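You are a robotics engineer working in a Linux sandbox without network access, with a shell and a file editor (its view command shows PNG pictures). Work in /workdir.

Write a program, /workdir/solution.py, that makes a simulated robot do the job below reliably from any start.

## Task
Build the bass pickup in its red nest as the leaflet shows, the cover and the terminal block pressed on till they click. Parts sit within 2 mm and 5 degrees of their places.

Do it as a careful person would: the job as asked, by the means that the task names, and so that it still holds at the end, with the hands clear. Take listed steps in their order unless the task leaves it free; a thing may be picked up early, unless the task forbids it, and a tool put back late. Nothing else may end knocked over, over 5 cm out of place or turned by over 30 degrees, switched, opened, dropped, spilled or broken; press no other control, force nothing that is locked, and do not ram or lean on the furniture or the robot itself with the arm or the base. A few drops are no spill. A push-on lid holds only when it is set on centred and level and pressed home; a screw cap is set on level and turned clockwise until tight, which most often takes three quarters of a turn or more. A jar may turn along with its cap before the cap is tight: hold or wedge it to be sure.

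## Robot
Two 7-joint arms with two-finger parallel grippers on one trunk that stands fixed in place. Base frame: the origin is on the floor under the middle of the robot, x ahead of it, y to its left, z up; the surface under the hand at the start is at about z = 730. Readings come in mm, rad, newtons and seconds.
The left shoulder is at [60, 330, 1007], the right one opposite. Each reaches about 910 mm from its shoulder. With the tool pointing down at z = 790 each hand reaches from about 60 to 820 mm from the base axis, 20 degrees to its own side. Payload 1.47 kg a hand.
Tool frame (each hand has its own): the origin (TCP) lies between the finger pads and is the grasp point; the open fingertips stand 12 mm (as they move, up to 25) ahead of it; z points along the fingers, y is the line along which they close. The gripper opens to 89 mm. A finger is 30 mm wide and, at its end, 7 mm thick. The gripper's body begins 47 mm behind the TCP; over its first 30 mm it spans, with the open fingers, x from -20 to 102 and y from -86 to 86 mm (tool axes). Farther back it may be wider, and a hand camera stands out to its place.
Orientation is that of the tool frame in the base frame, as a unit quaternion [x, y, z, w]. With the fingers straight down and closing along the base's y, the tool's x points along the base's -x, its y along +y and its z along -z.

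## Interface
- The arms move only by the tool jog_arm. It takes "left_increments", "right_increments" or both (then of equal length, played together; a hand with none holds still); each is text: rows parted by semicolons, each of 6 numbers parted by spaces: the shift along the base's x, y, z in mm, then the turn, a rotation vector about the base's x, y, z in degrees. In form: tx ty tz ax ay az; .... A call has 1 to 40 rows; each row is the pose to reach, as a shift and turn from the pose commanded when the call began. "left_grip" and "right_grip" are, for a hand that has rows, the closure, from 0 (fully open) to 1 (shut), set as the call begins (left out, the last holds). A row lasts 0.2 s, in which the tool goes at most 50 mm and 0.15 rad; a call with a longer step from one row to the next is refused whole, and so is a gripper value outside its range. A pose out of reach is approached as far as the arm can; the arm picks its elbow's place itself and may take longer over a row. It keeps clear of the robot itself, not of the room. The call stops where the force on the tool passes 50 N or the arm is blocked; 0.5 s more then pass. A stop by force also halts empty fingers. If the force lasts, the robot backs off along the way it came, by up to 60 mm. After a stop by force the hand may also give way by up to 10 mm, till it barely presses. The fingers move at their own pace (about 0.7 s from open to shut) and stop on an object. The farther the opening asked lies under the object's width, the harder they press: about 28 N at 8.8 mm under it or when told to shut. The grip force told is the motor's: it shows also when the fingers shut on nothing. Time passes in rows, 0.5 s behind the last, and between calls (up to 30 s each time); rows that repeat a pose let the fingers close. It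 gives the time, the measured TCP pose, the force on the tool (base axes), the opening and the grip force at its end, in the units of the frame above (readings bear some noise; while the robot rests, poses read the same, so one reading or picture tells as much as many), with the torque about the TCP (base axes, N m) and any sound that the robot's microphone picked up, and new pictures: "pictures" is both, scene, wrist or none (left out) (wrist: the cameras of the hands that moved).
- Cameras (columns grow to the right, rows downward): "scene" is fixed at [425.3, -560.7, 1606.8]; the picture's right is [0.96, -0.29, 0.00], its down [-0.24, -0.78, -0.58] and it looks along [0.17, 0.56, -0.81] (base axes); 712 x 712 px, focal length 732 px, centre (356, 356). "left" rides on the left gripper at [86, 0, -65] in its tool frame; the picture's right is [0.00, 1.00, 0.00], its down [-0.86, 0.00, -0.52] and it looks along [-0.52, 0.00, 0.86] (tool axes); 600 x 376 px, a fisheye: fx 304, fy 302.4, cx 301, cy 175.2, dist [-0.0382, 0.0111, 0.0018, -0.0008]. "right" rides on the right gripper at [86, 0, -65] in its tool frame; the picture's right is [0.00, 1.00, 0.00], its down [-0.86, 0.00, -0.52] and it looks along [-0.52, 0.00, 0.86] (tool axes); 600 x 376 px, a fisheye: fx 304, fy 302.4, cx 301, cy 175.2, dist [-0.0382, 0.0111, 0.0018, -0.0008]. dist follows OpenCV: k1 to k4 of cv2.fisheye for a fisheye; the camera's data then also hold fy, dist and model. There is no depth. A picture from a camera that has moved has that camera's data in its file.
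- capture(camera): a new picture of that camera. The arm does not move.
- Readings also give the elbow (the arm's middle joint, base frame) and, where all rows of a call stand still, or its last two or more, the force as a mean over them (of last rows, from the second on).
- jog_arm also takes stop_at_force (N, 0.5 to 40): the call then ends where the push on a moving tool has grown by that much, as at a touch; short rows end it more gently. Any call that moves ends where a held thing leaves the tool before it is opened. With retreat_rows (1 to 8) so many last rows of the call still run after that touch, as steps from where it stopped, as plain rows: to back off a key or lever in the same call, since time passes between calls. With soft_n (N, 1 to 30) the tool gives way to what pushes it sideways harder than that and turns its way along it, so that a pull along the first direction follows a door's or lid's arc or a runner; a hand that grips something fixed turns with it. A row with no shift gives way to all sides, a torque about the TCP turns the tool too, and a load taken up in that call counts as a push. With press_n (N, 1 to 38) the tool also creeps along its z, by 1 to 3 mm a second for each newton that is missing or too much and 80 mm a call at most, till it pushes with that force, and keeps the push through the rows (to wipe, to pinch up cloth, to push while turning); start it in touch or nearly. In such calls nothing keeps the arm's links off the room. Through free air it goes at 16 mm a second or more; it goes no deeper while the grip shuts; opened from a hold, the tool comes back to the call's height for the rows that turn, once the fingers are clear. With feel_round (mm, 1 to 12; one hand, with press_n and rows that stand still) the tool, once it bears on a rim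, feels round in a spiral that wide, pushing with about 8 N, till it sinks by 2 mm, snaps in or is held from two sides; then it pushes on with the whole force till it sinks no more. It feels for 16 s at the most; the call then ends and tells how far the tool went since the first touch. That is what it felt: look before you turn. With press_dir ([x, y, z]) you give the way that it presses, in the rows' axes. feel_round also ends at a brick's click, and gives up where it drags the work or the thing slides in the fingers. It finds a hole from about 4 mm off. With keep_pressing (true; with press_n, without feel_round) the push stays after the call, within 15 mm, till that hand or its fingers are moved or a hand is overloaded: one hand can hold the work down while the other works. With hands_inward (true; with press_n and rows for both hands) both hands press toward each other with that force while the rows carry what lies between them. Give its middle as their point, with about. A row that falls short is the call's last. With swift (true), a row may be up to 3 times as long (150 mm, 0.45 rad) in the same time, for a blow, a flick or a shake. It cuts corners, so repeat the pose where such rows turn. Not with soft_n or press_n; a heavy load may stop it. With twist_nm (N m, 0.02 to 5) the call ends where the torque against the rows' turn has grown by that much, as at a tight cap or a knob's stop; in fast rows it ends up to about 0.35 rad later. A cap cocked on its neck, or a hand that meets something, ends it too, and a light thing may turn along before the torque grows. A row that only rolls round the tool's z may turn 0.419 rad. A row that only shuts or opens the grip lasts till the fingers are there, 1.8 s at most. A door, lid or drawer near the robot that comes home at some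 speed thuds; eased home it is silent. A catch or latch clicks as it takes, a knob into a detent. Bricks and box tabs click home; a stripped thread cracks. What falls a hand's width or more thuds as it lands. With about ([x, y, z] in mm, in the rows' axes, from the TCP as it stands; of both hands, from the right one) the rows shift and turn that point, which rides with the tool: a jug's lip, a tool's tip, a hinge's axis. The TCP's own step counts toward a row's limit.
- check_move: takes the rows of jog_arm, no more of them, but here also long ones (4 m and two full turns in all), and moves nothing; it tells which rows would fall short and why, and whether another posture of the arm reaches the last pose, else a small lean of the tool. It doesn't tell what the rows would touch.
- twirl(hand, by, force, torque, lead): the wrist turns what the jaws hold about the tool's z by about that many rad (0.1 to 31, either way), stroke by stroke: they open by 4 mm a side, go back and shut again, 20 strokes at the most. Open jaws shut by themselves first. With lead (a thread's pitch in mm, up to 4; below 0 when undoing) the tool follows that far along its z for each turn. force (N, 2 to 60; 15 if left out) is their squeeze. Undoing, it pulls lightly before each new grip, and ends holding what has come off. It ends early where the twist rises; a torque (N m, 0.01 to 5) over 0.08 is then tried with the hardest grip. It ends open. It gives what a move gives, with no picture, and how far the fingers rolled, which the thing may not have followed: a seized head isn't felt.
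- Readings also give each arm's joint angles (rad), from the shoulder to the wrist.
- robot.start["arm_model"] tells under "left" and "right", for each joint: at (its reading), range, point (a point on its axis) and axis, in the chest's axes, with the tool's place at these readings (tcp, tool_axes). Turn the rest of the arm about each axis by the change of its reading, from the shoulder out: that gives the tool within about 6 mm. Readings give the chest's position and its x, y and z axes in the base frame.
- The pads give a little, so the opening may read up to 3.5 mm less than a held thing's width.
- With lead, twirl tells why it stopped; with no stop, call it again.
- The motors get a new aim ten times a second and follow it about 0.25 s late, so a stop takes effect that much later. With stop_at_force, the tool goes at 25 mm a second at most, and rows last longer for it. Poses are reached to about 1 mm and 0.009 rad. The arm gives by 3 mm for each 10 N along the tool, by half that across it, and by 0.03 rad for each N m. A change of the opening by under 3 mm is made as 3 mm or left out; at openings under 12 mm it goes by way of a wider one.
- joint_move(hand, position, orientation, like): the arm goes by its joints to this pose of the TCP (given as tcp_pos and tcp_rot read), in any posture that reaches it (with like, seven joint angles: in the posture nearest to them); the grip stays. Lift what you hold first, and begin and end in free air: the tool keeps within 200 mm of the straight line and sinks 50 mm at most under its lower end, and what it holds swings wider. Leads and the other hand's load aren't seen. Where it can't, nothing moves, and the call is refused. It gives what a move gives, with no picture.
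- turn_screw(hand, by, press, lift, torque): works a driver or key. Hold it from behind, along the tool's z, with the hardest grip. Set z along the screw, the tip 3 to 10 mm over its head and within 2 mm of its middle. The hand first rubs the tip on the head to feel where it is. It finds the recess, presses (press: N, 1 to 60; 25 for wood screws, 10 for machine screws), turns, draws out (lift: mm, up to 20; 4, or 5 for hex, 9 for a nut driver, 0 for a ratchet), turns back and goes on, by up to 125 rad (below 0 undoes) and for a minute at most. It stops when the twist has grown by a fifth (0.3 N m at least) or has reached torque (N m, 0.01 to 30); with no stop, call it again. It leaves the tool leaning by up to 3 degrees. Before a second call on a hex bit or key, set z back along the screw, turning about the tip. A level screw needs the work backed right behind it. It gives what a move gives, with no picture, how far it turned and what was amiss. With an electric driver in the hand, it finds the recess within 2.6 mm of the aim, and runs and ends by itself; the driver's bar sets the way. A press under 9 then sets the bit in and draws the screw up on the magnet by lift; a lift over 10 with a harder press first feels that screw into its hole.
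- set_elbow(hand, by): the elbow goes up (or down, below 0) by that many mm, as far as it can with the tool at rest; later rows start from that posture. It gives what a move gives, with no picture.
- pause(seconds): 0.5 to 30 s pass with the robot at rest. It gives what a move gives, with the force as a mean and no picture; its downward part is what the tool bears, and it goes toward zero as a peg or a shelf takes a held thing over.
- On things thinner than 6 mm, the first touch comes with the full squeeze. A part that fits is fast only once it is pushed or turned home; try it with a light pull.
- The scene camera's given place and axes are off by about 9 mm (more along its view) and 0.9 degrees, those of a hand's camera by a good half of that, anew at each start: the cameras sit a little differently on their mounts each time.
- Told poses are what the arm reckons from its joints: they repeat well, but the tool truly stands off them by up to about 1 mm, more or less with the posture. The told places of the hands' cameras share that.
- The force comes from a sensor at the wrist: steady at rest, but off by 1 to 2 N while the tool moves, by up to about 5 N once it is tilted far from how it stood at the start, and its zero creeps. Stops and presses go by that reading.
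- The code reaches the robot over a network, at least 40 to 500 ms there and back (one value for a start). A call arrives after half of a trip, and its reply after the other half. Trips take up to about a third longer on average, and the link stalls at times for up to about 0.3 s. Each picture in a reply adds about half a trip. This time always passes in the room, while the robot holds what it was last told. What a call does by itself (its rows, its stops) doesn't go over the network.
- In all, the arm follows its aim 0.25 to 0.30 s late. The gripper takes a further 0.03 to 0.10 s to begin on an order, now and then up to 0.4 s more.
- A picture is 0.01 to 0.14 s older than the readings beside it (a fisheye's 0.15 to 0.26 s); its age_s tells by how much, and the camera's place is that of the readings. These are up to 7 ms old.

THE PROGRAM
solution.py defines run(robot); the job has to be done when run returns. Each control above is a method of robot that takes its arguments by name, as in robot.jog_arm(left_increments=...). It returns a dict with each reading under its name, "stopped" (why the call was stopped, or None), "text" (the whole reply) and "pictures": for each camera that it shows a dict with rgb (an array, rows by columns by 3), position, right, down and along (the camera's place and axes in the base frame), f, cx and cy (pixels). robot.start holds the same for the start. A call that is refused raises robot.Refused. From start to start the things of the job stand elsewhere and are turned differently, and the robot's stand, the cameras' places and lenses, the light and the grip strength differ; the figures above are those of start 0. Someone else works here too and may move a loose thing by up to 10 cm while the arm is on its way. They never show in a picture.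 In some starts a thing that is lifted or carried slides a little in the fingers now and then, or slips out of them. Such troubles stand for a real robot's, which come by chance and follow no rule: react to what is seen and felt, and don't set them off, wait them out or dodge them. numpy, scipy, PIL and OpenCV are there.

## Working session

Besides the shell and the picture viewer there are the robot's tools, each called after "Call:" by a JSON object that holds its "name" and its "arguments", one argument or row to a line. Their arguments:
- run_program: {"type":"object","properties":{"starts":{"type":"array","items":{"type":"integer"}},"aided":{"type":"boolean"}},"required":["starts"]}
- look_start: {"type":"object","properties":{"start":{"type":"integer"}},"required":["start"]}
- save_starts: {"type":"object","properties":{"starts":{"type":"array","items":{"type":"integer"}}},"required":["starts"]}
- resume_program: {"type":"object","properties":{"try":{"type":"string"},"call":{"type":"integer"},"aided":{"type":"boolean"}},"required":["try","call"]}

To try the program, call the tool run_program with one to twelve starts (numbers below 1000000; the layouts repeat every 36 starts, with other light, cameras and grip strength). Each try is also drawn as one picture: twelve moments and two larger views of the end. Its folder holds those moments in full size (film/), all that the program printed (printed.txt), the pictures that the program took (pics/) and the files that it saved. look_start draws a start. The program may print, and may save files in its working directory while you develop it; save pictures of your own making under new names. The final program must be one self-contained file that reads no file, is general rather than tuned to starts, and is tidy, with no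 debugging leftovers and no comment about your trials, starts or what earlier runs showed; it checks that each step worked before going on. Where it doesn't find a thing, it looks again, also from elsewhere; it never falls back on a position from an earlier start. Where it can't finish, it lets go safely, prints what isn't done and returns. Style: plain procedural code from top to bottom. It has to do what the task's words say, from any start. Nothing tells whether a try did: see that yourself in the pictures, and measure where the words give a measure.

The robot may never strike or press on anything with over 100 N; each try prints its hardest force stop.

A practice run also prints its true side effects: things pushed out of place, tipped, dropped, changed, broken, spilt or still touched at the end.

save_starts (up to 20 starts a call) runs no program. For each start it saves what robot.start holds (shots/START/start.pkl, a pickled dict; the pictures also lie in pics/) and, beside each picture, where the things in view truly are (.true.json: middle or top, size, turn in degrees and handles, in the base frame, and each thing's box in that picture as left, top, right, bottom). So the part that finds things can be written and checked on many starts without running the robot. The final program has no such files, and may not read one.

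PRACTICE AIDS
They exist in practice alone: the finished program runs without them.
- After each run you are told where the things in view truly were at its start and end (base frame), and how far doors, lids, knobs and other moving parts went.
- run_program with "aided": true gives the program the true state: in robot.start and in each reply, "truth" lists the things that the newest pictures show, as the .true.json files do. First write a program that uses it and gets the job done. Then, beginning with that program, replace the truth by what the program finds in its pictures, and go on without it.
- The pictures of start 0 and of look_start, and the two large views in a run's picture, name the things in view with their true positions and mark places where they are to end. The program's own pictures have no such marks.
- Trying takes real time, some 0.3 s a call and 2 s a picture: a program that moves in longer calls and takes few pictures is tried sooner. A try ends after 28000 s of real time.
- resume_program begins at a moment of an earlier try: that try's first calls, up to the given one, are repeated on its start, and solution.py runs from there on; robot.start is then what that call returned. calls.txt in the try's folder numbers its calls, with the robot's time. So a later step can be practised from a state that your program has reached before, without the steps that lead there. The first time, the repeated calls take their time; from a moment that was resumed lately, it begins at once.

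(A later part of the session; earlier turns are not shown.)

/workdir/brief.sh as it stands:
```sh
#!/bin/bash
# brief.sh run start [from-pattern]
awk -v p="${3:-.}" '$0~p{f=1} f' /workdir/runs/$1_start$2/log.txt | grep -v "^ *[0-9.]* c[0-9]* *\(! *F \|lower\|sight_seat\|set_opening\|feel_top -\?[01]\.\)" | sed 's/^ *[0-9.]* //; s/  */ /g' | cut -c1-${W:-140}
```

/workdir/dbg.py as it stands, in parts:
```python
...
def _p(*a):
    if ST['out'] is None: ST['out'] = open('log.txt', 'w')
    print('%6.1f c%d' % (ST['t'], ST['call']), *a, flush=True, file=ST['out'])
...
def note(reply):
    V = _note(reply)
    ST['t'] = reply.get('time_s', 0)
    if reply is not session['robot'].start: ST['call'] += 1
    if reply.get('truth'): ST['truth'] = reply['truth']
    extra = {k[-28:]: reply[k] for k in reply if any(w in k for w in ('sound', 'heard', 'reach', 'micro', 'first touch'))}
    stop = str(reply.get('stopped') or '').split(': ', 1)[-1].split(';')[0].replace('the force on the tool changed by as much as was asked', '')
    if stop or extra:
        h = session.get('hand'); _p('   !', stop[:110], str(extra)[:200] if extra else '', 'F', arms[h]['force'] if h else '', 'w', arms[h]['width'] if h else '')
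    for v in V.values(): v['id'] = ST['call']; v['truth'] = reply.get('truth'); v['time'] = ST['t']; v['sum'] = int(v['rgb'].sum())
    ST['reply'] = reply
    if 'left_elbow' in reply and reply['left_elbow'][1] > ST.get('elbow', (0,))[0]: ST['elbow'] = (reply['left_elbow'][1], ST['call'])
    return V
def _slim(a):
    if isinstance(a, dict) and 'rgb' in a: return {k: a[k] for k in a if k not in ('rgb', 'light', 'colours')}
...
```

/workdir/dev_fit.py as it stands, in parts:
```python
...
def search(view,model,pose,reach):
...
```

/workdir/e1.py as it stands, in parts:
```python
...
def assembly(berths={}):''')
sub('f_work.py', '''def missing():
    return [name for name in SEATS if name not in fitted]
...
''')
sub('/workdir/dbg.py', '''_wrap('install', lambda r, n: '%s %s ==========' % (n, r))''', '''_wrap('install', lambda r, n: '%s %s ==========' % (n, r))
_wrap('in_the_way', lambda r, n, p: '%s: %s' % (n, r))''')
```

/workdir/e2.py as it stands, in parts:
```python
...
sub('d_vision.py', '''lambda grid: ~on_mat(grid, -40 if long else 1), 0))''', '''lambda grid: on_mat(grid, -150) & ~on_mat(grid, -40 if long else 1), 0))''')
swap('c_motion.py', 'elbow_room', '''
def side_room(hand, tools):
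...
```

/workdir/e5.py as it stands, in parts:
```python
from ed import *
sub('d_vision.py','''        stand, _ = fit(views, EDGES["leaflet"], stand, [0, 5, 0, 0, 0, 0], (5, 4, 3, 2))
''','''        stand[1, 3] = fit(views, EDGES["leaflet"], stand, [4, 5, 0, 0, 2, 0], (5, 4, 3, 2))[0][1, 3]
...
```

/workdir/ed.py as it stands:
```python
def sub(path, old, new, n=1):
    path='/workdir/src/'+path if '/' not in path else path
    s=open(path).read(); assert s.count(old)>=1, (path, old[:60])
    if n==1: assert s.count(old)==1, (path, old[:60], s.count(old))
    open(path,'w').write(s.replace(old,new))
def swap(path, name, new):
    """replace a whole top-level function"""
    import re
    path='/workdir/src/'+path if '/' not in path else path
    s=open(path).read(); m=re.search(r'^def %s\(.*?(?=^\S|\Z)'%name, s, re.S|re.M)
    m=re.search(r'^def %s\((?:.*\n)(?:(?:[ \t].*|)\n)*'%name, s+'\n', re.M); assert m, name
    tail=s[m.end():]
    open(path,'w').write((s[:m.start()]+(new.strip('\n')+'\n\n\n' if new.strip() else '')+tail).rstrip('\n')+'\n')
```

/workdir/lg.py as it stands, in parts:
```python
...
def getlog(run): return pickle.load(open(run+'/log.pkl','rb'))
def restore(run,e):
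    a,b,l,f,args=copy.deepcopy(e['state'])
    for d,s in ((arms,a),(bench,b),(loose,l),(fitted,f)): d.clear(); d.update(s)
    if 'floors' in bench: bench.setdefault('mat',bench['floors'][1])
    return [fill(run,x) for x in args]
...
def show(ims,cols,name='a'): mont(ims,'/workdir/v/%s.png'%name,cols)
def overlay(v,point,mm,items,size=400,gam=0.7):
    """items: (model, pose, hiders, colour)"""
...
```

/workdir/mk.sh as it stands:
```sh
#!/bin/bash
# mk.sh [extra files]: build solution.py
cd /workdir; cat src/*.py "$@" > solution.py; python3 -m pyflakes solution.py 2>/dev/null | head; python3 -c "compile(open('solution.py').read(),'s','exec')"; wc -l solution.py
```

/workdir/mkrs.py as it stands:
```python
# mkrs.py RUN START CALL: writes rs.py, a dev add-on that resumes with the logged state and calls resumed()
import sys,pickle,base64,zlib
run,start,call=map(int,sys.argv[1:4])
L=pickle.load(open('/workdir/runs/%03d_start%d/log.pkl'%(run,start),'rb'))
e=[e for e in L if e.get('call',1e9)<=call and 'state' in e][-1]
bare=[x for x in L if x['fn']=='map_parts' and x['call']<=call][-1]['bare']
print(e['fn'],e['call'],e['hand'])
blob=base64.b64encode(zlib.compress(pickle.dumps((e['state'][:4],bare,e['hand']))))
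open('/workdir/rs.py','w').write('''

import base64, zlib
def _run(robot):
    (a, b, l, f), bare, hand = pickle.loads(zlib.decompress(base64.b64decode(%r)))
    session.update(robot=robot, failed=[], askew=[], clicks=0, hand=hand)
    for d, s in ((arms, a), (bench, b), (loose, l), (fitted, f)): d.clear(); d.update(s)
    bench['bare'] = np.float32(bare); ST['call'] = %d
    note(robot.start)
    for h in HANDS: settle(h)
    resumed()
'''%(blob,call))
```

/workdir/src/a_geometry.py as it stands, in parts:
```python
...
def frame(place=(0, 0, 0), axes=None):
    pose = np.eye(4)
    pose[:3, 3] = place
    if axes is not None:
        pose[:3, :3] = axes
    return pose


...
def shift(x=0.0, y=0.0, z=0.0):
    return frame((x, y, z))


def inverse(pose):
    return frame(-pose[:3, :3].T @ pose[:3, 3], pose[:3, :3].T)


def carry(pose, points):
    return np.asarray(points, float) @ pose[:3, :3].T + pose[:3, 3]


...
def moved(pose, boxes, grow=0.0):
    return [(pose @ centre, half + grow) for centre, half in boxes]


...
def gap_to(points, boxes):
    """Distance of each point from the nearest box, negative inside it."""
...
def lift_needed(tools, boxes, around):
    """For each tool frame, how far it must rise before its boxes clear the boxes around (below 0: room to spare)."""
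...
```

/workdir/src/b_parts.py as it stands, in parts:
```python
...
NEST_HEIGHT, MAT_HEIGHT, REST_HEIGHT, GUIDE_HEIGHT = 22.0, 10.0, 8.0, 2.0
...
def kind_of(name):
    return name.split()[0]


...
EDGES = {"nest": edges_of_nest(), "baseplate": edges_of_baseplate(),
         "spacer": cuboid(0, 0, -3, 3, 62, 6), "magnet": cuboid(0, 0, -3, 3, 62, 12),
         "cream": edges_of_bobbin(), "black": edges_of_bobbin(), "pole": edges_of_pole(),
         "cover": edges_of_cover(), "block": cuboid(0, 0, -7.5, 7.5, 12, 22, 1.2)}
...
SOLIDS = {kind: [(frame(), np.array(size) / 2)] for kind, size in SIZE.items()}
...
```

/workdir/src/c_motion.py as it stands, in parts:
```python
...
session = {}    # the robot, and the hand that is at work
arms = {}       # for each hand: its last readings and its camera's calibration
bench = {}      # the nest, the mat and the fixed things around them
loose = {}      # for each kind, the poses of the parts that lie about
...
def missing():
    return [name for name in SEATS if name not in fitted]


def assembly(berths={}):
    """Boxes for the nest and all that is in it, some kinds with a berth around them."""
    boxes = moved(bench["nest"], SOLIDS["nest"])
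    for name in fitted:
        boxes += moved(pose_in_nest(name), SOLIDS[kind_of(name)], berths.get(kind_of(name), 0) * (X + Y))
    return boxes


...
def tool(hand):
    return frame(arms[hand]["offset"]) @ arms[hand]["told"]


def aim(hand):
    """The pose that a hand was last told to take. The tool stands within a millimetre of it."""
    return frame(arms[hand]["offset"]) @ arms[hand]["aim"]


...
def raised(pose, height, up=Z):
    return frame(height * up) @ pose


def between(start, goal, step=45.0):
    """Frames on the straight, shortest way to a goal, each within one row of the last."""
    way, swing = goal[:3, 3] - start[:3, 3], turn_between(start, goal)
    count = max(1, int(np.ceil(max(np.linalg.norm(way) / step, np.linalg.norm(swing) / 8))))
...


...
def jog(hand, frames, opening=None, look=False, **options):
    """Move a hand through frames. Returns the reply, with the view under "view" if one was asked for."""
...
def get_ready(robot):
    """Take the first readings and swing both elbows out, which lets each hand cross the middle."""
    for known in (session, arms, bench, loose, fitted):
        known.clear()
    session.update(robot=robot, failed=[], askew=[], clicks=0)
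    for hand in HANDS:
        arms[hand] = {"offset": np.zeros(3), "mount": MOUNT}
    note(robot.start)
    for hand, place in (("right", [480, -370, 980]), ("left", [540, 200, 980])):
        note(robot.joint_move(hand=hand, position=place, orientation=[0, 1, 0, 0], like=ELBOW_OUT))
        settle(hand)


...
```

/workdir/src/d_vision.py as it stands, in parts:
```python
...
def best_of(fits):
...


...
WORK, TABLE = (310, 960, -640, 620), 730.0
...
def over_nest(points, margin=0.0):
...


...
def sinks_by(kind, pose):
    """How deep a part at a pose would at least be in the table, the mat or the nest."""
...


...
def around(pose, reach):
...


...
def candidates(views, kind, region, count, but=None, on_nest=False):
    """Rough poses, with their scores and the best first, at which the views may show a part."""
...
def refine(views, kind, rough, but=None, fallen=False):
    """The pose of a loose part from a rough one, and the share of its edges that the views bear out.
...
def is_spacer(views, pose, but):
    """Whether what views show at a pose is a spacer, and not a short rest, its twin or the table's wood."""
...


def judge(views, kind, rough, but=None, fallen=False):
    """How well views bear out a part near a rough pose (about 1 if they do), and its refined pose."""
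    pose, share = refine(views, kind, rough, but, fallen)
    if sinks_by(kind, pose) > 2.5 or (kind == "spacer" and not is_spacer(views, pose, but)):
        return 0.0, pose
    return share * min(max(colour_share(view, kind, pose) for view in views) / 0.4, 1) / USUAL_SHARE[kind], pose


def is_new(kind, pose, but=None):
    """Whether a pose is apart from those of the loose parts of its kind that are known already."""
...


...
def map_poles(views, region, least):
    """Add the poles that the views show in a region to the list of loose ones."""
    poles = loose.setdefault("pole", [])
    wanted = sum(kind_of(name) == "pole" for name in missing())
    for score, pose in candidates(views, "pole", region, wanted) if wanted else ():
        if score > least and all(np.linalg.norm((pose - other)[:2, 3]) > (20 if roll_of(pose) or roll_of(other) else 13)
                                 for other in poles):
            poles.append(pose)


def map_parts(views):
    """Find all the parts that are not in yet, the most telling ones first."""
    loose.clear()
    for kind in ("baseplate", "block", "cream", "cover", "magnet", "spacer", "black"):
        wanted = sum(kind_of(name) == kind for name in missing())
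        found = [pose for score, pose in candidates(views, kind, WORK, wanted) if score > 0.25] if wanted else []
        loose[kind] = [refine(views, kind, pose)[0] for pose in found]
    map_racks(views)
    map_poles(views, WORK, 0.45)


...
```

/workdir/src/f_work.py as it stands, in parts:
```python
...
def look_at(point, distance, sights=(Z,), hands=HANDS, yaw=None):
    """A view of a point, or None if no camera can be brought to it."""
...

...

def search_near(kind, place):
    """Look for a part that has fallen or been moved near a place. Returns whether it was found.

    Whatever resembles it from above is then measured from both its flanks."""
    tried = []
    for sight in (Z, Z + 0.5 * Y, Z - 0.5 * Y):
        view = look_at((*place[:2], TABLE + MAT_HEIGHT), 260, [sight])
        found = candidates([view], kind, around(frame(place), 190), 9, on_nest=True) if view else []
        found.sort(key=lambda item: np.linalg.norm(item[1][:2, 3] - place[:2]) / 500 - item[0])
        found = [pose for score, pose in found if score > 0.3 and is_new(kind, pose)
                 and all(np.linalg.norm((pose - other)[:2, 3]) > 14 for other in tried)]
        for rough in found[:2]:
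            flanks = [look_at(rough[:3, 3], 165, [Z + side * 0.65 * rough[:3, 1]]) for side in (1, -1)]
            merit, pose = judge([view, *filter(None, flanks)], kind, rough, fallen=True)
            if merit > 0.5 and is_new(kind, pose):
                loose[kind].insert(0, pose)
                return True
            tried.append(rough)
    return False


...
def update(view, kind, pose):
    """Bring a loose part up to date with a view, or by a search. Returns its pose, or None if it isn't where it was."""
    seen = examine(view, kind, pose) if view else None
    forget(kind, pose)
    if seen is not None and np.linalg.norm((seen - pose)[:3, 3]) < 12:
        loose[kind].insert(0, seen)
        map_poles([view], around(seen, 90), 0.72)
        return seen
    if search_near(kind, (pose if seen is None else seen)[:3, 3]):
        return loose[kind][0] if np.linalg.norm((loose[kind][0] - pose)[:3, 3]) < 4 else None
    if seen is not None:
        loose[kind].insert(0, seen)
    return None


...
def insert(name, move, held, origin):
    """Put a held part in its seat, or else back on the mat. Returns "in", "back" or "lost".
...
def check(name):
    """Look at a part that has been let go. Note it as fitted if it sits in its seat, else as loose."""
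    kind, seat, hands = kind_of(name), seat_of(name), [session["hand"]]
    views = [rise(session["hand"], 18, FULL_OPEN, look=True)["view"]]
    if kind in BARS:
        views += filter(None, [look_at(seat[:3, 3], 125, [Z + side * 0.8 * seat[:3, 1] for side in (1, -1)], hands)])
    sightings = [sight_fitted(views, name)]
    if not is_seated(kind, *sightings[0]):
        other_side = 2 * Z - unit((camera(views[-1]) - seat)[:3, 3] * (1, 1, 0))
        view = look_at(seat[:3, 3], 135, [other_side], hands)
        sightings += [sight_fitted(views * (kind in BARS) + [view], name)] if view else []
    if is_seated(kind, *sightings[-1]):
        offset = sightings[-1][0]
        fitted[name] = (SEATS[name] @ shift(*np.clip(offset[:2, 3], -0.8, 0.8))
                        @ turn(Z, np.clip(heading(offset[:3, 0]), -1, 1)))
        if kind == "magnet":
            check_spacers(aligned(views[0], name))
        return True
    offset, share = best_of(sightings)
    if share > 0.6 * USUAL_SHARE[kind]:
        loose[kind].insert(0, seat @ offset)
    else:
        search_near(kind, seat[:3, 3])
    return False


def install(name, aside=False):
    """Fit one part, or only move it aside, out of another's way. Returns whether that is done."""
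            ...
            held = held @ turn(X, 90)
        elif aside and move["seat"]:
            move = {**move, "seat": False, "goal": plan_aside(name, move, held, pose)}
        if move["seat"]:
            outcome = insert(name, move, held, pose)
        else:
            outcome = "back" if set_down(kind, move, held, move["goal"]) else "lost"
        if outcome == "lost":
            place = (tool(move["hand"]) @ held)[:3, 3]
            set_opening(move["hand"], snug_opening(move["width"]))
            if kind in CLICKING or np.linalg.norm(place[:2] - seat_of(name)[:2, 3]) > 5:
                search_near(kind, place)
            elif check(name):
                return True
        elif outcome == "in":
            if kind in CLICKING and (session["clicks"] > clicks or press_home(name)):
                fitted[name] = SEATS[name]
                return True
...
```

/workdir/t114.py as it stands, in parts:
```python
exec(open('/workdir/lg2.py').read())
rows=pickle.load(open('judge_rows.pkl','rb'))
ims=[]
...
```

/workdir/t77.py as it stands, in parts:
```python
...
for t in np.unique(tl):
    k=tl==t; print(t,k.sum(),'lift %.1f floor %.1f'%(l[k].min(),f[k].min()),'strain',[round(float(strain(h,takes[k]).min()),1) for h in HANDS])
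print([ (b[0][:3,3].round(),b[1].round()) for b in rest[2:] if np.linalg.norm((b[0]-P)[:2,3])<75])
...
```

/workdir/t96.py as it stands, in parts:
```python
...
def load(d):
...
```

View /workdir/v/a.png

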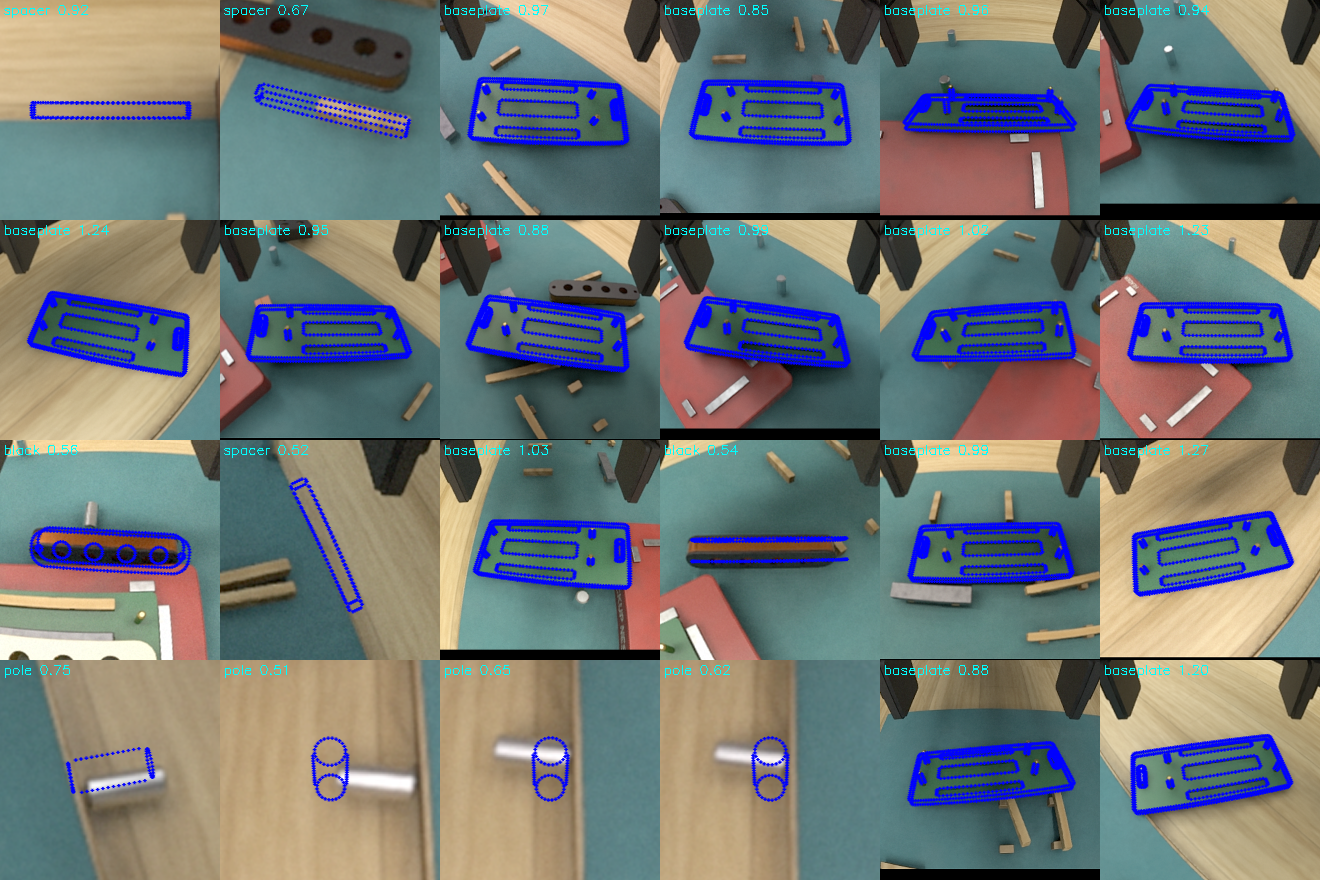

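```bash
cd /workdir && python3 - <<'E'
from ed import *
swap('f_work.py','search_near','''def pick_out(view, kind, place, on_nest, tried):
    """Measure from both flanks what resembles a part in a view, and note it if it is one. Returns whether it is."""
    found = candidates([view], kind, around(frame(place), 190), 9, on_nest=on_nest)
    found.sort(key=lambda item: np.linalg.norm(item[1][:2, 3] - place[:2]) / 500 - item[0])
    found = [pose for score, pose in found if score > 0.3 and is_new(kind, pose)
             and all(np.linalg.norm((pose - other)[:2, 3]) > 14 for other in tried)]
    for rough in found[:2]:
        flanks = [look_at(rough[:3, 3], 165, [Z + side * 0.65 * rough[:3, 1]]) for side in (1, -1)]
        merit, pose = judge([view, *filter(None, flanks)], kind, rough, fallen=True)
        if merit > 0.5 and is_new(kind, pose):
            loose[kind].insert(0, pose)
            return True
        tried.append(rough)
    return False


def search_near(kind, place):
    """Look for a part that has fallen or been moved near a place. Returns whether it was found.

    Much in the nest resembles a pole: one is sought there last, and only once a pole has gone astray."""
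    views, tried = [], []
    for sight in (Z, Z + 0.5 * Y, Z - 0.5 * Y):
        view = look_at((*place[:2], TABLE + MAT_HEIGHT), 260, [sight])
        views += [view] if view else []
        if view and pick_out(view, kind, place, kind != "pole", tried):
            return True
    return kind == "pole" and kind in session["astray"] and any(
        pick_out(view, kind, place, True, tried) for view in views)
''')
sub('c_motion.py','session.update(robot=robot, failed=[], askew=[], clicks=0)','session.update(robot=robot, failed=[], askew=[], astray=set(), clicks=0)')
sub('f_work.py','''    if search_near(kind, (pose if seen is None else seen)[:3, 3]):
''','''    if seen is None and len(loose[kind]) >= still_wanted(kind):
        return None
    if search_near(kind, (pose if seen is None else seen)[:3, 3]):
''')
sub('c_motion.py','''def assembly(berths={}):''','''def still_wanted(kind):
    return sum(kind_of(name) == kind for name in missing())


def assembly(berths={}):''')
sub('d_vision.py','''    wanted = sum(kind_of(name) == "pole" for name in missing())
''','''    wanted = still_wanted("pole")
''')
sub('d_vision.py','''        wanted = sum(kind_of(name) == kind for name in missing())
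''','''        wanted = still_wanted(kind)
''')
sub('f_work.py','''    offset, share = best_of(sightings)
    if share > 0.6''','''    offset, share = best_of(sightings)
    session["astray"].add(kind)
    if share > 0.6''')
sub('f_work.py','''            place = (tool(move["hand"]) @ held)[:3, 3]
''','''            session["astray"].add(kind)
            place = (tool(move["hand"]) @ held)[:3, 3]
''')
E
sed -i 's/askew=\[\], clicks=0/askew=[], astray=set(), clicks=0/' mkrs.py
cat > t115.py <<'E'
# false poles judged on the nest: geometry
exec(open('/workdir/lg2.py').read())
rows=pickle.load(open('judge_rows.pkl','rb'))
R=[r for r in rows if r[5] and r[2]=='pole' and r[3]>0.45]
ims=[]; cache={}
for r in R:
    d,i,k=r[:3]
    if d not in cache: cache={d:getlog(d)}
    e=cache[d][i]; P=e['result'][1]
    views=restore(d,e)[0]
    spine=carry(P,np.linspace(-6.5,6.5,5)[:,None]*Z); g=gap_to(spine,assembly())
    pen=lift_needed(P[None],moved(frame(),SOLIDS['pole'],-1.5),assembly())[0]
    loc=(inverse(bench['nest'])@P)[:3,3]
    print(d[-8:],'%.2f'%r[3],loc.round(),'roll',r[6],'lift %.1f'%pen,len(fitted))
    if len(ims)<24:
        im=overlay(views[-1],P[:3,3],30,[(EDGES[k],P,None,(255,0,0))],size=220)
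        cv2.putText(im,'%.2f'%(r[3]),(3,14),0,0.45,(255,255,0),1); ims.append(im)
show(ims[:24],6)
E
./mk.sh dbg.py; python3 t115.py | awk '{print}' | cut -c1-70 | paste - - | column -t -s$'\t' | head -45
```

```text
2161 solution.pybash: column: command not found
```

```bash
cd /workdir && python3 t115.py | sed 's/  */ /g; s/start//' | paste - - - | head -30
```

```text
254 0.82 [67. 8. 7.] roll 90 lift -2.3 13	254 0.92 [67. -7. 7.] roll 90 lift -2.4 13	259 1.90 [-28. 19. 10.] roll 0 lift 21.2 13
259 0.50 [-26. 22. 31.] roll 90 lift -6.3 13	259 0.54 [ 62. -21. 13.] roll 90 lift -5.0 13	259 0.54 [36. 1. 6.] roll 90 lift 18.6 13
260 0.50 [-51. 24. 7.] roll 90 lift 17.7 13	260 0.70 [44. 33. 27.] roll 90 lift -18.8 13	260 0.53 [-46. -21. 26.] roll 90 lift -1.1 13
260 0.61 [31. 16. 21.] roll 90 lift 3.5 13	260 0.47 [74. 34. 11.] roll 90 lift -8.3 13	260 0.47 [54. 1. 12.] roll 0 lift 9.2 13
301 0.49 [ 86. -18. 24.] roll 0 lift -14.4 6	297 0.54 [ 6. 18. 12.] roll 0 lift 24.2 13	297 0.57 [26. -4. 43.] roll 0 lift -11.4 13
297 0.55 [-55. -25. 24.] roll 90 lift 0.6 13	297 0.55 [-61. 8. 25.] roll 90 lift 0.0 13	297 1.64 [27. 4. 9.] roll 90 lift 21.1 13
297 0.51 [ 5. 20. 18.] roll 0 lift 13.5 13	297 0.49 [25. -2. 36.] roll 0 lift -4.5 13	297 0.56 [-30. 5. 16.] roll 0 lift 15.8 13
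297 0.45 [ 5. 18. 12.] roll 0 lift 24.5 13	297 0.46 [30. 12. 34.] roll 90 lift -3.6 13	297 0.49 [18. 3. 27.] roll 90 lift 3.5 13
297 0.58 [ 68. -26. 10.] roll 90 lift -4.6 13	297 0.51 [-19. -3. 33.] roll 0 lift -1.6 13	297 0.53 [-41. 4. 13.] roll 0 lift 23.3 13
297 0.63 [ 47. -36. 13.] roll 0 lift -1.9 13	297 0.52 [-54. -29. 23.] roll 90 lift 1.9 13	297 0.75 [30. 4. 8.] roll 90 lift 21.6 13
297 1.59 [ 9. 18. 11.] roll 0 lift 20.4 13	297 0.46 [12. 21. 18.] roll 0 lift 13.8 13	297 0.46 [39. -1. 35.] roll 90 lift -10.1 13
297 0.49 [ 51. -10. 16.] roll 0 lift 5.7 13	297 0.58 [-31. 4. 14.] roll 0 lift 17.6 13	297 0.48 [ 77. -29. 2.] roll 90 lift 0.5 13
297 0.56 [-39. 4. 12.] roll 0 lift 24.9 13	297 0.47 [ 5. 21. 18.] roll 0 lift 13.4 13	297 0.64 [-58. 4. 15.] roll 90 lift 10.3 13
297 0.93 [-55. 11. 6.] roll 90 lift 19.1 13	297 0.72 [-57. 8. 8.] roll 90 lift 17.2 13	297 0.51 [ 45. -20. 33.] roll 90 lift -20.0 13
297 0.62 [-44. 19. 33.] roll 90 lift -3.2 13	297 0.45 [-61. 7. 32.] roll 0 lift -17.3 13	297 0.49 [ 9. 4. 36.] roll 90 lift -5.7 13
297 0.53 [ 67. -20. 9.] roll 90 lift -3.9 13	297 0.66 [ 47. -36. 14.] roll 0 lift -2.7 13	297 0.57 [ 63. -37. 15.] roll 0 lift -5.7 13
297 0.56 [-43. -26. 31.] roll 90 lift -5.7 13	297 0.62 [ 47. -36. 28.] roll 90 lift -20.0 13	297 0.54 [-19. -2. 41.] roll 0 lift -9.1 13
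297 0.53 [ 58. -19. 7.] roll 90 lift 0.8 13	297 0.66 [ 45. -36. 14.] roll 0 lift -4.7 13	297 0.56 [ 46. -33. 12.] roll 0 lift -0.8 13
297 0.60 [-41. 5. 18.] roll 0 lift 18.1 13	297 0.47 [-58. 4. 9.] roll 90 lift 15.5 13	297 1.11 [-30. 17. 4.] roll 90 lift 21.1 13
297 0.98 [29. 4. 10.] roll 90 lift 20.3 13	297 0.61 [36. 11. 3.] roll 90 lift 21.9 13	297 0.46 [-33. 4. 11.] roll 0 lift 25.2 13
```

View /workdir/v/a.png

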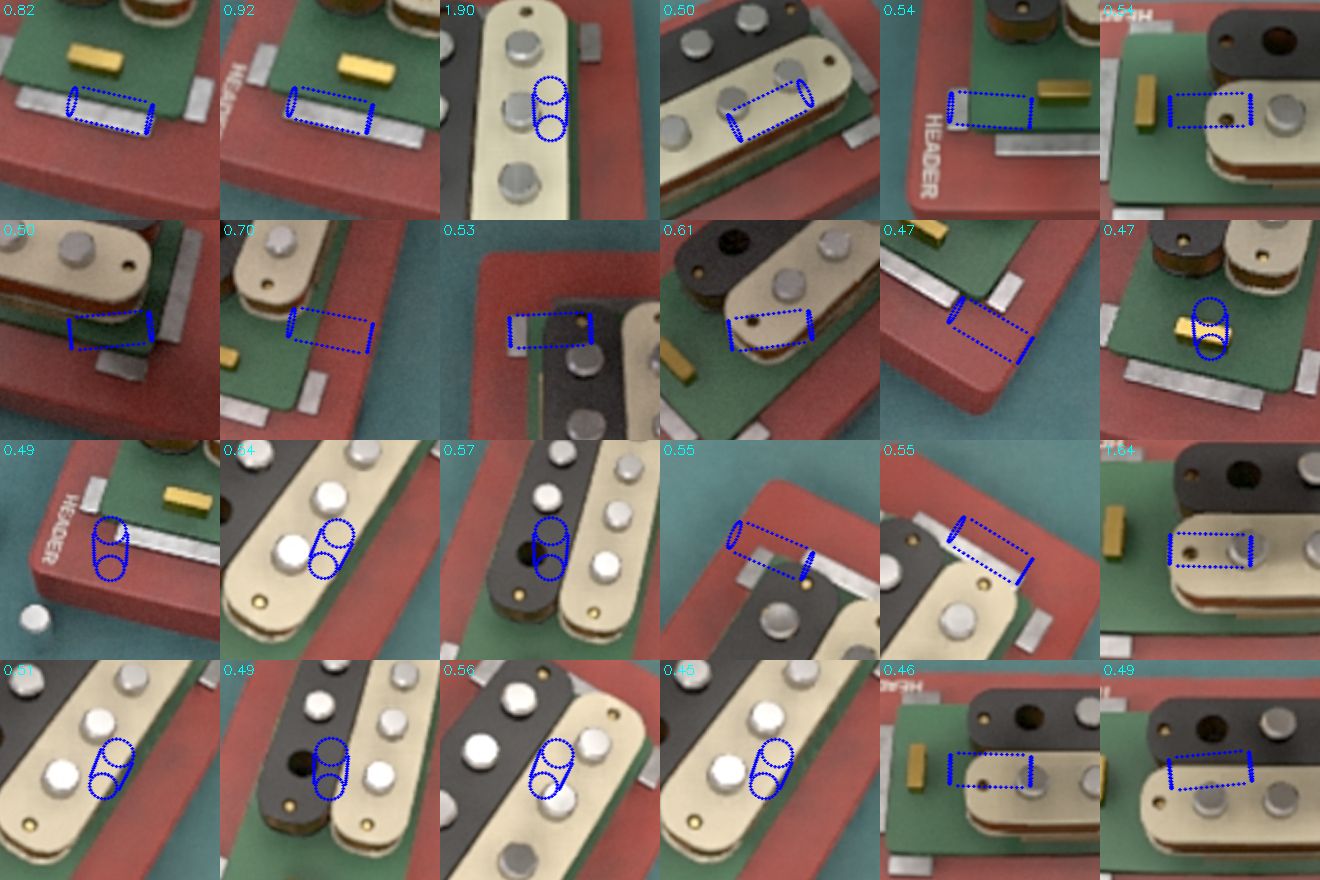

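```bash
cd /workdir && python3 - <<'E'
from ed import *
sub('d_vision.py','''def judge(views, kind, rough, but=None, fallen=False):
    """How well views bear out a part near a rough pose (about 1 if they do), and its refined pose."""
    pose, share = refine(views, kind, rough, but, fallen)
    if sinks_by(kind, pose) > 2.5 or (kind == "spacer" and not is_spacer(views, pose, but)):
        return 0.0, pose
''','''def is_pole(pose):
    """Whether a pole could be at a pose: over the nest, it has to rest on something."""
    body = moved(frame(), SOLIDS["pole"], -1.5)
    return not over_nest(pose[:3, 3]) or -4.5 < lift_needed(pose[None], body, assembly())[0] < 2


def judge(views, kind, rough, but=None, fallen=False):
    """How well views bear out a part near a rough pose (about 1 if they do), and its refined pose."""
    pose, share = refine(views, kind, rough, but, fallen)
    unlike = (kind == "spacer" and not is_spacer(views, pose, but)) or (kind == "pole" and not is_pole(pose))
    if unlike or sinks_by(kind, pose) > 2.5:
        return 0.0, pose
''')
E
grep -n "install.*True\|install.*False" runs/032_start333/log.txt | sed -n 5,10p; grep -A3 "install black bobbin True" runs/032_start333/log.txt | cut -c1-100
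```

```text
103: 327.2 c129 install cream bobbin True ==========
119: 363.1 c144 install black bobbin True ==========
133: 394.4 c158 install pole 1 True ==========
150: 424.7 c173 install pole 2 True ==========
164: 449.1 c186 install pole 3 True ==========
178: 472.6 c199 install pole 4 True ==========
 363.1 c144 install black bobbin True ==========
 371.1 c146 examine pole #146 [ 624.24 -107.91  750.9 ] d[-0.76  1.09  0.  ] lean 0
 376.0 c149 lower free left [-0.12 -0.07 -0.58] F [-0.1 -0.2  0.1]
 377.1 c150 set_opening shut to 9.2
```

```bash
cd /workdir && python3 mkrs.py 32 333 146 && cat > x2.py <<'E'

DROPS = {'todo': 0, 'rng': np.random.default_rng(1)}
_travel0 = travel
def travel(hand, goal, opening=None, load=(), look=False):
    if not load or not DROPS['todo'] or np.linalg.norm(goal[:2, 3] - bench['nest'][:2, 3]) > 80:
        return _travel0(hand, goal, opening, load, look)
    DROPS['todo'] -= 1
    width = arms[hand]['width']; r = DROPS['rng']
    at = goal.copy(); at[:2, 3] = bench['nest'][:2, 3] + (r.uniform(-25, 25), r.uniform(-70, 60))
    _travel0(hand, at, None, load)
    jog(hand, between(aim(hand), shift(*r.uniform(-10, 10, 2)) @ aim(hand), 4), width + 10)
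    _p('DROP at %s' % tool(hand)[:3, 3])
    jog(hand, between(aim(hand), raised(aim(hand), 12), 6))
    reply = jog(hand, [aim(hand)] * 2, 0)
    reply['view'] = None
    return reply
def resumed():
    for k in range(8):
        DROPS['todo'] = 1
        if ST['t'] > 2000 or not install('pole %d' % (k + 1)): break
E
./mk.sh dbg.py rs.py x2.py
```

```text
plan 146 right
2199 solution.py
```

Call:
{"name": "resume_program", "arguments": {
  "try": "032_start333",
  "call": 146,
  "aided": true
}}

```text
start 333: the program ran to its end; ended at 3973 s after 893 calls; force stops 0; side effects: none; picture: runs/037_start333/film.png
truly, at the start (base frame, mm): pickup baseplate middle [504.0, 167.0, 748.0], turned 13.0 degrees; bar magnet middle [677.0, 115.0, 751.0], turned -90.0 degrees; maple spacer middle [667.0, 215.0, 751.0], turned -90.0 degrees; maple spacer middle [707.0, 215.0, 751.0], turned -90.0 degrees; black coil bobbin middle [752.0, 86.0, 746.0], turned -175.0 degrees; cream coil bobbin middle [894.0, 194.0, 746.0], turned 37.0 degrees; pole piece middle [531.0, -28.0, 751.0], turned 168.0 degrees; pole piece middle [589.0, -5.0, 751.0], turned -47.0 degrees; pole piece middle [624.0, -109.0, 751.0], turned -24.0 degrees; pole piece middle [600.0, -213.0, 751.0], turned -128.0 degrees; pole piece middle [668.0, -193.0, 751.0], turned -53.0 degrees; pole piece middle [708.0, -187.0, 751.0], turned 50.0 degrees; pole piece middle [547.0, -130.0, 751.0], turned -158.0 degrees; pole piece middle [507.0, -219.0, 741.0], turned 5.0 degrees; pickup cover middle [719.0, -474.0, 750.0], turned 154.0 degrees; terminal block middle [604.0, -75.0, 746.0], turned -36.0 degrees
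truly, at the end (base frame, mm): pickup baseplate middle [702.0, -77.0, 772.0], turned -90.0 degrees; bar magnet middle [703.0, -67.0, 768.0], turned -90.0 degrees; maple spacer middle [723.0, -67.0, 768.0], turned -90.0 degrees; maple spacer middle [683.0, -67.0, 768.0], turned -90.0 degrees; black coil bobbin middle [691.0, -67.0, 778.0], turned 90.0 degrees; cream coil bobbin middle [714.0, -67.0, 778.0], turned -90.0 degrees; pole piece middle [683.0, -96.0, 795.0], turned 100.0 degrees; pole piece middle [714.0, -77.0, 778.0], turned -150.0 degrees; pole piece middle [697.0, 21.0, 745.0], turned 109.0 degrees; pole piece middle [691.0, -38.0, 778.0], turned -106.0 degrees; pole piece middle [714.0, -38.0, 778.0], turned -29.0 degrees; pole piece middle [714.0, -58.0, 779.0], turned 57.0 degrees; pole piece middle [717.0, -47.0, 789.0], turned -70.0 degrees; pole piece middle [714.0, -96.0, 778.0], turned 135.0 degrees; pickup cover middle [719.0, -474.0, 750.0], turned 154.0 degrees; terminal block middle [596.0, -68.0, 746.0], turned 4.0 degrees
```

```bash
cd /workdir; ./brief.sh 037 333 | grep -v "sight_held\|sight_fitted\|feel_in\|ease\|examine pole.*lean 0" | cut -c1-100 | head -90
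```

```text
c152 take pole right tilt 7 cost 2.6 drop 3.7 open 19 seat True w 9.6 
c154 DROP at [696.52 -13.85 834.08]
c156 insert pole 1 lost
c160 judge pole [729.07 30.62 744.4 -19.21 88.5 19.21] 0.67
c160 search_near pole True [729.07 30.62 744.4 -19.21 88.5 19.21]
c160 plan pole 1 NONE at [729.07 30.62 744.4 -19.21 88.5 19.21]
c166 take pole right tilt 7 cost 2.6 drop 3.7 open 19 seat True w 9.6 
c173 set_down pole True
c173 insert pole 1 back
c179 take pole right tilt 7 cost 2.6 drop 3.7 open 19 seat True w 9.6 
c184 ! {'l went since the first touch': [-1.0, 0.4, 0.2]} F [ 3.6 -2.8 2.9] w 9.2
c190 install pole 1 True ==========
c190 plan pole 2 NONE at [729.07 30.62 744.4 -19.21 88.5 19.21]
c196 take pole right tilt 7 cost 2.9 drop 3.7 open 19 seat True w 9.6 
c198 DROP at [700.42 -93.85 834.28]
c200 insert pole 2 lost
c204 judge pole [ 529.22 -145.94 734.4 -89.33 53.7 89.33] 0.43
c206 judge pole [ 531.99 -101.42 734.4 -69.46 69.17 69.46] 0.37
c209 judge pole [ 750.33 -268.25 744.4 -69.02 69.45 69.02] 0.31
c211 judge pole [ 529.73 -235.55 748.77 -68.84 69.56 68.84] 0.02
c214 judge pole [529.31 -24.52 744.41 0. 0. 0. ] 0.89
c216 judge pole [ 526.67 -113.45 734.4 -68.89 69.53 68.89] 0.19
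c218 judge pole [ 717.64 -151.58 795.09 0. 0. 0. ] 0.00
c220 judge pole [ 711.04 -174.91 766.19 0. 0. 0. ] 0.57
c220 search_near pole True [ 711.04 -174.91 766.19 0. 0. 0. ]
c221 examine pole #221 NONE
c224 judge pole [ 524.43 -116.68 738.71 -69.94 68.86 69.94] 0.08
c226 judge pole [524.36 -55.39 740.4 -69.45 69.17 69.45] 0.20
c229 judge pole [ 529.42 -131.57 729.61 -69.75 68.98 69.75] 0.00
c231 judge pole [ 748.16 -355.12 744.4 -61.79 73.76 61.79] 0.01
c234 judge pole [ 523.85 -178.31 740.03 -69.93 68.86 69.93] 0.09
c236 judge pole [535.77 5.33 739.88 -68.95 69.5 68.95] 0.36
c238 judge pole [ 734.06 -33.44 787.16 -121.29 12.08 121.29] 0.40
c240 judge pole [ 735.72 6.6 760.54 -126.39 1.95 126.39] 0.00
c242 judge pole [ 708.26 -162.17 789.79 0. 0. 0. ] 0.00
c244 judge pole [ 701.29 -123.66 765.45 -1. 90. 1. ] 0.00
c246 judge pole [734.58 -46.69 792.91 0. 0. 0. ] 0.00
c248 judge pole [ 714.23 -28.04 783.35 -125.24 4.38 125.24] 0.00
c248 search_near pole False 
c248 plan pole 2 NONE at [729.07 30.62 744.4 -19.21 88.5 19.21]
c254 take pole right tilt 7 cost 2.9 drop 3.7 open 19 seat True w 9.6 
c261 install pole 2 True ==========
c261 plan pole 3 NONE at [729.07 30.62 744.4 -19.21 88.5 19.21]
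c267 take pole right tilt -0 cost 2.5 drop 3.7 open 19 seat True w 9.2 
c269 DROP at [ 710.82 -141.85 832.48]
c271 insert pole 3 lost
c275 judge pole [ 708.89 -169.62 750.9 0. 0. 0. ] 1.29
c275 search_near pole True [ 708.89 -169.62 750.9 0. 0. 0. ]
c281 take pole right tilt 20 cost 5.2 drop 3.7 open 19 seat True w 9.2 
c286 ! it sank and bears again, or is held from two sides {'l went since the first touch': [0.6, -1.
c287 ! it sank and bears again, or is held from two sides {'l went since the first touch': [-1.0, -0
c293 install pole 3 True ==========
c293 plan pole 4 NONE at [729.07 30.62 744.4 -19.21 88.5 19.21]
c299 take pole right tilt -0 cost 2.2 drop 3.7 open 19 seat True w 9.6 
c301 DROP at [690.52 -44.95 832.48]
c303 insert pole 4 lost
c307 judge pole [531.74 -48.1 734.4 -72.44 67.19 72.44] 0.36
c309 judge pole [ 537.11 -222.6 740.41 -75.18 65.28 75.18] 0.30
c312 judge pole [ 539.13 -173.29 744.4 -72.39 67.22 72.39] 0.29
c314 judge pole [ 541.42 -154.78 750.9 0. 0. 0. ] 0.06
c318 judge pole [678.34 72.59 750.9 0. 0. 0. ] 0.24
c320 judge pole [583.35 102.6 744.4 -0. 90. 0. ] 0.56
c320 search_near pole True [583.35 102.6 744.4 -0. 90. 0. ]
c320 plan pole 4 NONE at [583.35 102.6 744.4 -0. 90. 0. ]
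c320 plan pole 4 NONE at [729.07 30.62 744.4 -19.21 88.5 19.21]
c327 take pole right tilt -0 cost 2.2 drop 3.7 open 19 seat True w 9.6 
c332 ! it sank and bears again, or is held from two sides {'l went since the first touch': [-0.6, 1.
c335 install pole 4 True ==========
c335 plan pole 5 NONE at [583.35 102.6 744.4 -0. 90. 0. ]
c335 plan pole 5 NONE at [729.07 30.62 744.4 -19.21 88.5 19.21]
c341 take pole right tilt -0 cost 2.1 drop 3.7 open 19 seat True w 9.2 
c343 DROP at [678.72 -99.15 832.98]
c345 insert pole 5 lost
c350 judge pole [624.35 -84.81 744.4 -7.11 89.8 7.11] 0.58
c350 search_near pole True [624.35 -84.81 744.4 -7.11 89.8 7.11]
c350 plan pole 5 NONE at [624.35 -84.81 744.4 -7.11 89.8 7.11]
c350 plan pole 5 NONE at [583.35 102.6 744.4 -0. 90. 0. ]
c350 plan pole 5 NONE at [729.07 30.62 744.4 -19.21 88.5 19.21]
c359 take pole right tilt -0 cost 2.1 drop 3.7 open 19 seat True w 18.8 FAILED
c362 judge pole [ 687.68 -231.04 739.84 0.58 90. -0.58] 0.00
c364 judge pole [ 524.59 -229.27 738.45 -68.37 69.86 68.37] 0.09
c367 judge pole [ 529.58 -185.12 729.37 -69.34 69.25 69.34] 0.00
c369 judge pole [ 523.4 -255.04 734.4 -71.4 67.89 71.4 ] 0.01
c373 judge pole [675.43 77.97 750.9 0. 0. 0. ] 0.58
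c373 search_near pole True [675.43 77.97 750.9 0. 0. 0. ]
c374 examine pole #374 NONE
c377 judge pole [596.34 176.65 744.4 -0.21 90. 0.21] 0.93
c377 search_near pole True [596.34 176.65 744.4 -0.21 90. 0.21]
c377 plan pole 5 NONE at [596.34 176.65 744.4 -0.21 90. 0.21]
c379 examine pole #379 [622.59 -87.45 744.4 ] d[-1.76 -2.64 0. ] lean 90
```

```bash
cd /workdir; ./brief.sh 037 333 | grep "DROP\|install\|search_near\|take.*FAILED\|plan_pu\|NOT SEATED\|back" | cut -c1-90 | sed -n '14,200p' | paste - - | cut -c1-190 | head -60
```

```text
c335 install pole 4 True ==========	c343 DROP at [678.72 -99.15 832.98]
c350 search_near pole True [624.35 -84.81 744.4 -7.11 89.8 7.11]	c359 take pole right tilt -0 cost 2.1 drop 3.7 open 19 seat True w 18.8 FAILED
c373 search_near pole True [675.43 77.97 750.9 0. 0. 0. ]	c377 search_near pole True [596.34 176.65 744.4 -0.21 90. 0.21]
c395 search_near pole True [579.78 52.92 744.4 -46.9 80.86 46.9 ]	c433 insert pole 5 back
c458 insert pole 5 back	c485 insert pole 5 back
c510 insert pole 5 back	c542 insert pole 5 back
c556 install pole 5 True ==========	c588 search_near pole False 
c598 search_near pole True [734.22 46.9 750.9 0. 0. 0. ]	c604 search_near pole True [596.16 174.1 744.4 1.2 89.99 -1.2 ]
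c632 search_near pole False 	c636 search_near pole True [596.43 176.5 744.4 -0.4 90. 0.4 ]
c640 search_near pole True [540.49 338.16 736.79 -0.31 90. 0.31]	c654 search_near pole True [596.56 104.46 744.4 -0.12 90. 0.12]
c685 search_near pole False 	c696 search_near pole True [583.33 106.57 744.4 0.52 90. -0.52]
c712 search_near pole True [707.78 218.44 750.9 0. 0. 0. ]	c721 search_near pole True [722.86 52.2 750.9 0. 0. 0. ]
c735 search_near pole True [596.82 106.81 744.4 0.27 90. -0.27]	c749 search_near pole True [596.64 173.99 744.4 2.91 89.97 -2.91]
c782 search_near pole False 	c794 plan_pull pole 6 [729.48 33.49 744.4 ]: None
c794 plan_push pole 6 [729.48 33.49 744.4 ]: ('left', array([751., 42., 772.]), array([ 0.	c813 search_near pole True [596.2 176.53 744.4 -0.21 90. 0.21]
c822 search_near pole True [596.52 106.65 744.4 0.36 90. -0.36]	c826 search_near pole True [720.11 29.23 744.4 -18.77 88.57 18.77]
c827 plan_pull pole 6 [718.28 28.92 744.4 ]: None	c827 plan_push pole 6 [718.28 28.92 744.4 ]: ('left', array([740., 38., 772.]), array([ 0.
c847 search_near pole True [583.1 176.61 744.4 0.34 90. -0.34]	c856 search_near pole True [583.13 106.69 744.4 -0.07 90. 0.07]
c860 search_near pole True [707.92 24.08 744.4 -14.13 89.19 14.13]	c861 plan_pull pole 6 [707.94 24.75 744.4 ]: None
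c861 plan_push pole 6 [707.94 24.75 744.4 ]: ('left', array([728., 37., 772.]), array([ 0.	c869 search_near pole True [697.08 20.05 744.4 -8.75 89.69 8.75]
c870 plan_pull pole 6 [697.11 21.38 744.4 ]: None	c870 plan_push pole 6 [697.11 21.38 744.4 ]: ('left', array([691., 50., 772.]), array([ 0.
c899 search_near pole True [724.44 -29.51 793.96 0. 0. 0. ]	c904 search_near pole True [697.28 20.38 744.4 -15.19 89.07 15.19]
c905 plan_pull pole 6 [697.26 21.18 744.4 ]: None	c905 plan_push pole 6 [697.26 21.18 744.4 ]: None
c908 search_near pole True [697.99 19.96 744.4 -15.57 89.02 15.57]	c909 plan_pull pole 6 [697.17 20.8 744.4 ]: None
c909 plan_push pole 6 [697.17 20.8 744.4 ]: None	c922 search_near pole True [596.3 176.71 744.4 -0.08 90. 0.08]
c931 search_near pole True [583.11 106.63 744.4 -0.21 90. 0.21]	c958 search_near pole True [723.03 -29.02 796.02 0. 0. 0. ]
c966 take pole right tilt 7 cost 3.0 drop 3.7 open 19 seat True w 18.8 FAILED	c969 search_near pole True [ 655.46 -115.1 750.9 0. 0. 0. ]
c997 search_near pole False 	c998 plan_pull pole 6 [696.73 19.94 744.4 ]: None
c998 plan_push pole 6 [696.73 19.94 744.4 ]: None	c1002 search_near pole True [696.72 20.01 744.4 -14.79 89.11 14.79]
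c1003 plan_pull pole 6 [697.26 21.16 744.4 ]: None	c1003 plan_push pole 6 [697.26 21.16 744.4 ]: None
c1006 search_near pole True [698.39 17.01 744.4 -10.38 89.56 10.38]	c1008 plan_pull pole 6 [697.02 20.87 744.4 ]: None
c1008 plan_push pole 6 [697.02 20.87 744.4 ]: None	c1038 search_near pole False 
c1038 install pole 6 False ==========	
```

```bash
cd /workdir && python3 - <<'E'
from ed import *
sub('/workdir/dbg.py',"""    ST['reply'] = reply
""","""    ST['reply'] = reply
    ST.setdefault('t0', ST['t'])
    if ST['t'] - ST['t0'] > globals().get('CAP', 1700) and not ST.get('capped'): ST['capped'] = True; raise RuntimeError('dev time cap')
""")
E
cat > t116.py <<'E'
import glob,re,numpy as np,os
for f in sorted(glob.glob('/workdir/runs/0[23]*/log.txt')):
    t=open(f).read()
    if 'DROP' in t: continue
    L=t.split('\n'); pos=None
    for i,l in enumerate(L):
        m=re.search(r'examine (\w+) #\d+ \[(.*?)\]',l)
        if m: pos=np.array(m.group(2).split(),float)
        if ' take ' in l: tk=i; p0=pos
        if re.search(r'insert .* lost|set_down .* False',l):
            late=sum('sight_held' in x for x in L[tk:i]); felt=any('feel_in' in x for x in L[tk:i])
            nxt=next((x for x in L[i:i+40] if 'search_near' in x or 'install' in x),'')
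            m=re.search(r'True \[(.*?)\]',nxt)
            q=np.array(m.group(1).split(),float)[:3] if m else None
            print(f.split('/')[-2].replace('start',''),l.split()[3],'late%d%s'%(late,'F' if felt else ''),'d%.0f z%.0f'%(np.linalg.norm((q-p0)[:2]),q[2]) if m else nxt.split()[2:5])
E
python3 t116.py | paste - - - - | cut -c1-200
```

```text
021_233 spacer late3F d19 z764	022_243 spacer late0 d4 z742	024_237 baseplate late0 d48 z747	024_237 baseplate late0 d83 z752
028_253 spacer late0 d38 z743	028_253 cream late0 d9 z747	028_258 baseplate late0 d48 z749	028_260 baseplate late0 d1 z739
028_263 black late3F ['install', 'black', 'bobbin']	029_288 baseplate late0 d1 z743	029_290 pole late0 d52 z745	029_295 baseplate late2 ['install', 'baseplate', 'True']
029_295 pole late0 d12 z744	029_296 pole late0 d44 z751	029_301 pole late0 d52 z751	029_305 spacer late0 d183 z743
029_305 spacer late0 d89 z743	029_305 cream late0 d106 z747	029_305 cream late0 d52 z754	029_306 spacer late0 ['search_near', 'spacer', 'False']
030_306 spacer late0 d295 z743	030_311 cream late0 d1 z747	030_311 black late0 d63 z751	030_311 black late0 d1 z751
030_317 spacer late0 d344 z743	030_317 pole late0 d161 z751	030_317 block late0 d15 z746	031_289 spacer late0 d57 z752
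031_289 block late0 d56 z746	031_293 spacer late0 d302 z770	031_294 baseplate late2 ['install', 'baseplate', 'True']	031_294 spacer late0 d105 z743
031_297 spacer late0 d48 z743	031_306 baseplate late0 d113 z761	031_319 spacer late0 d115 z743	031_319 spacer late0 d25 z743
031_319 spacer late0 d102 z766	032_297 spacer late0 d31 z743		
```

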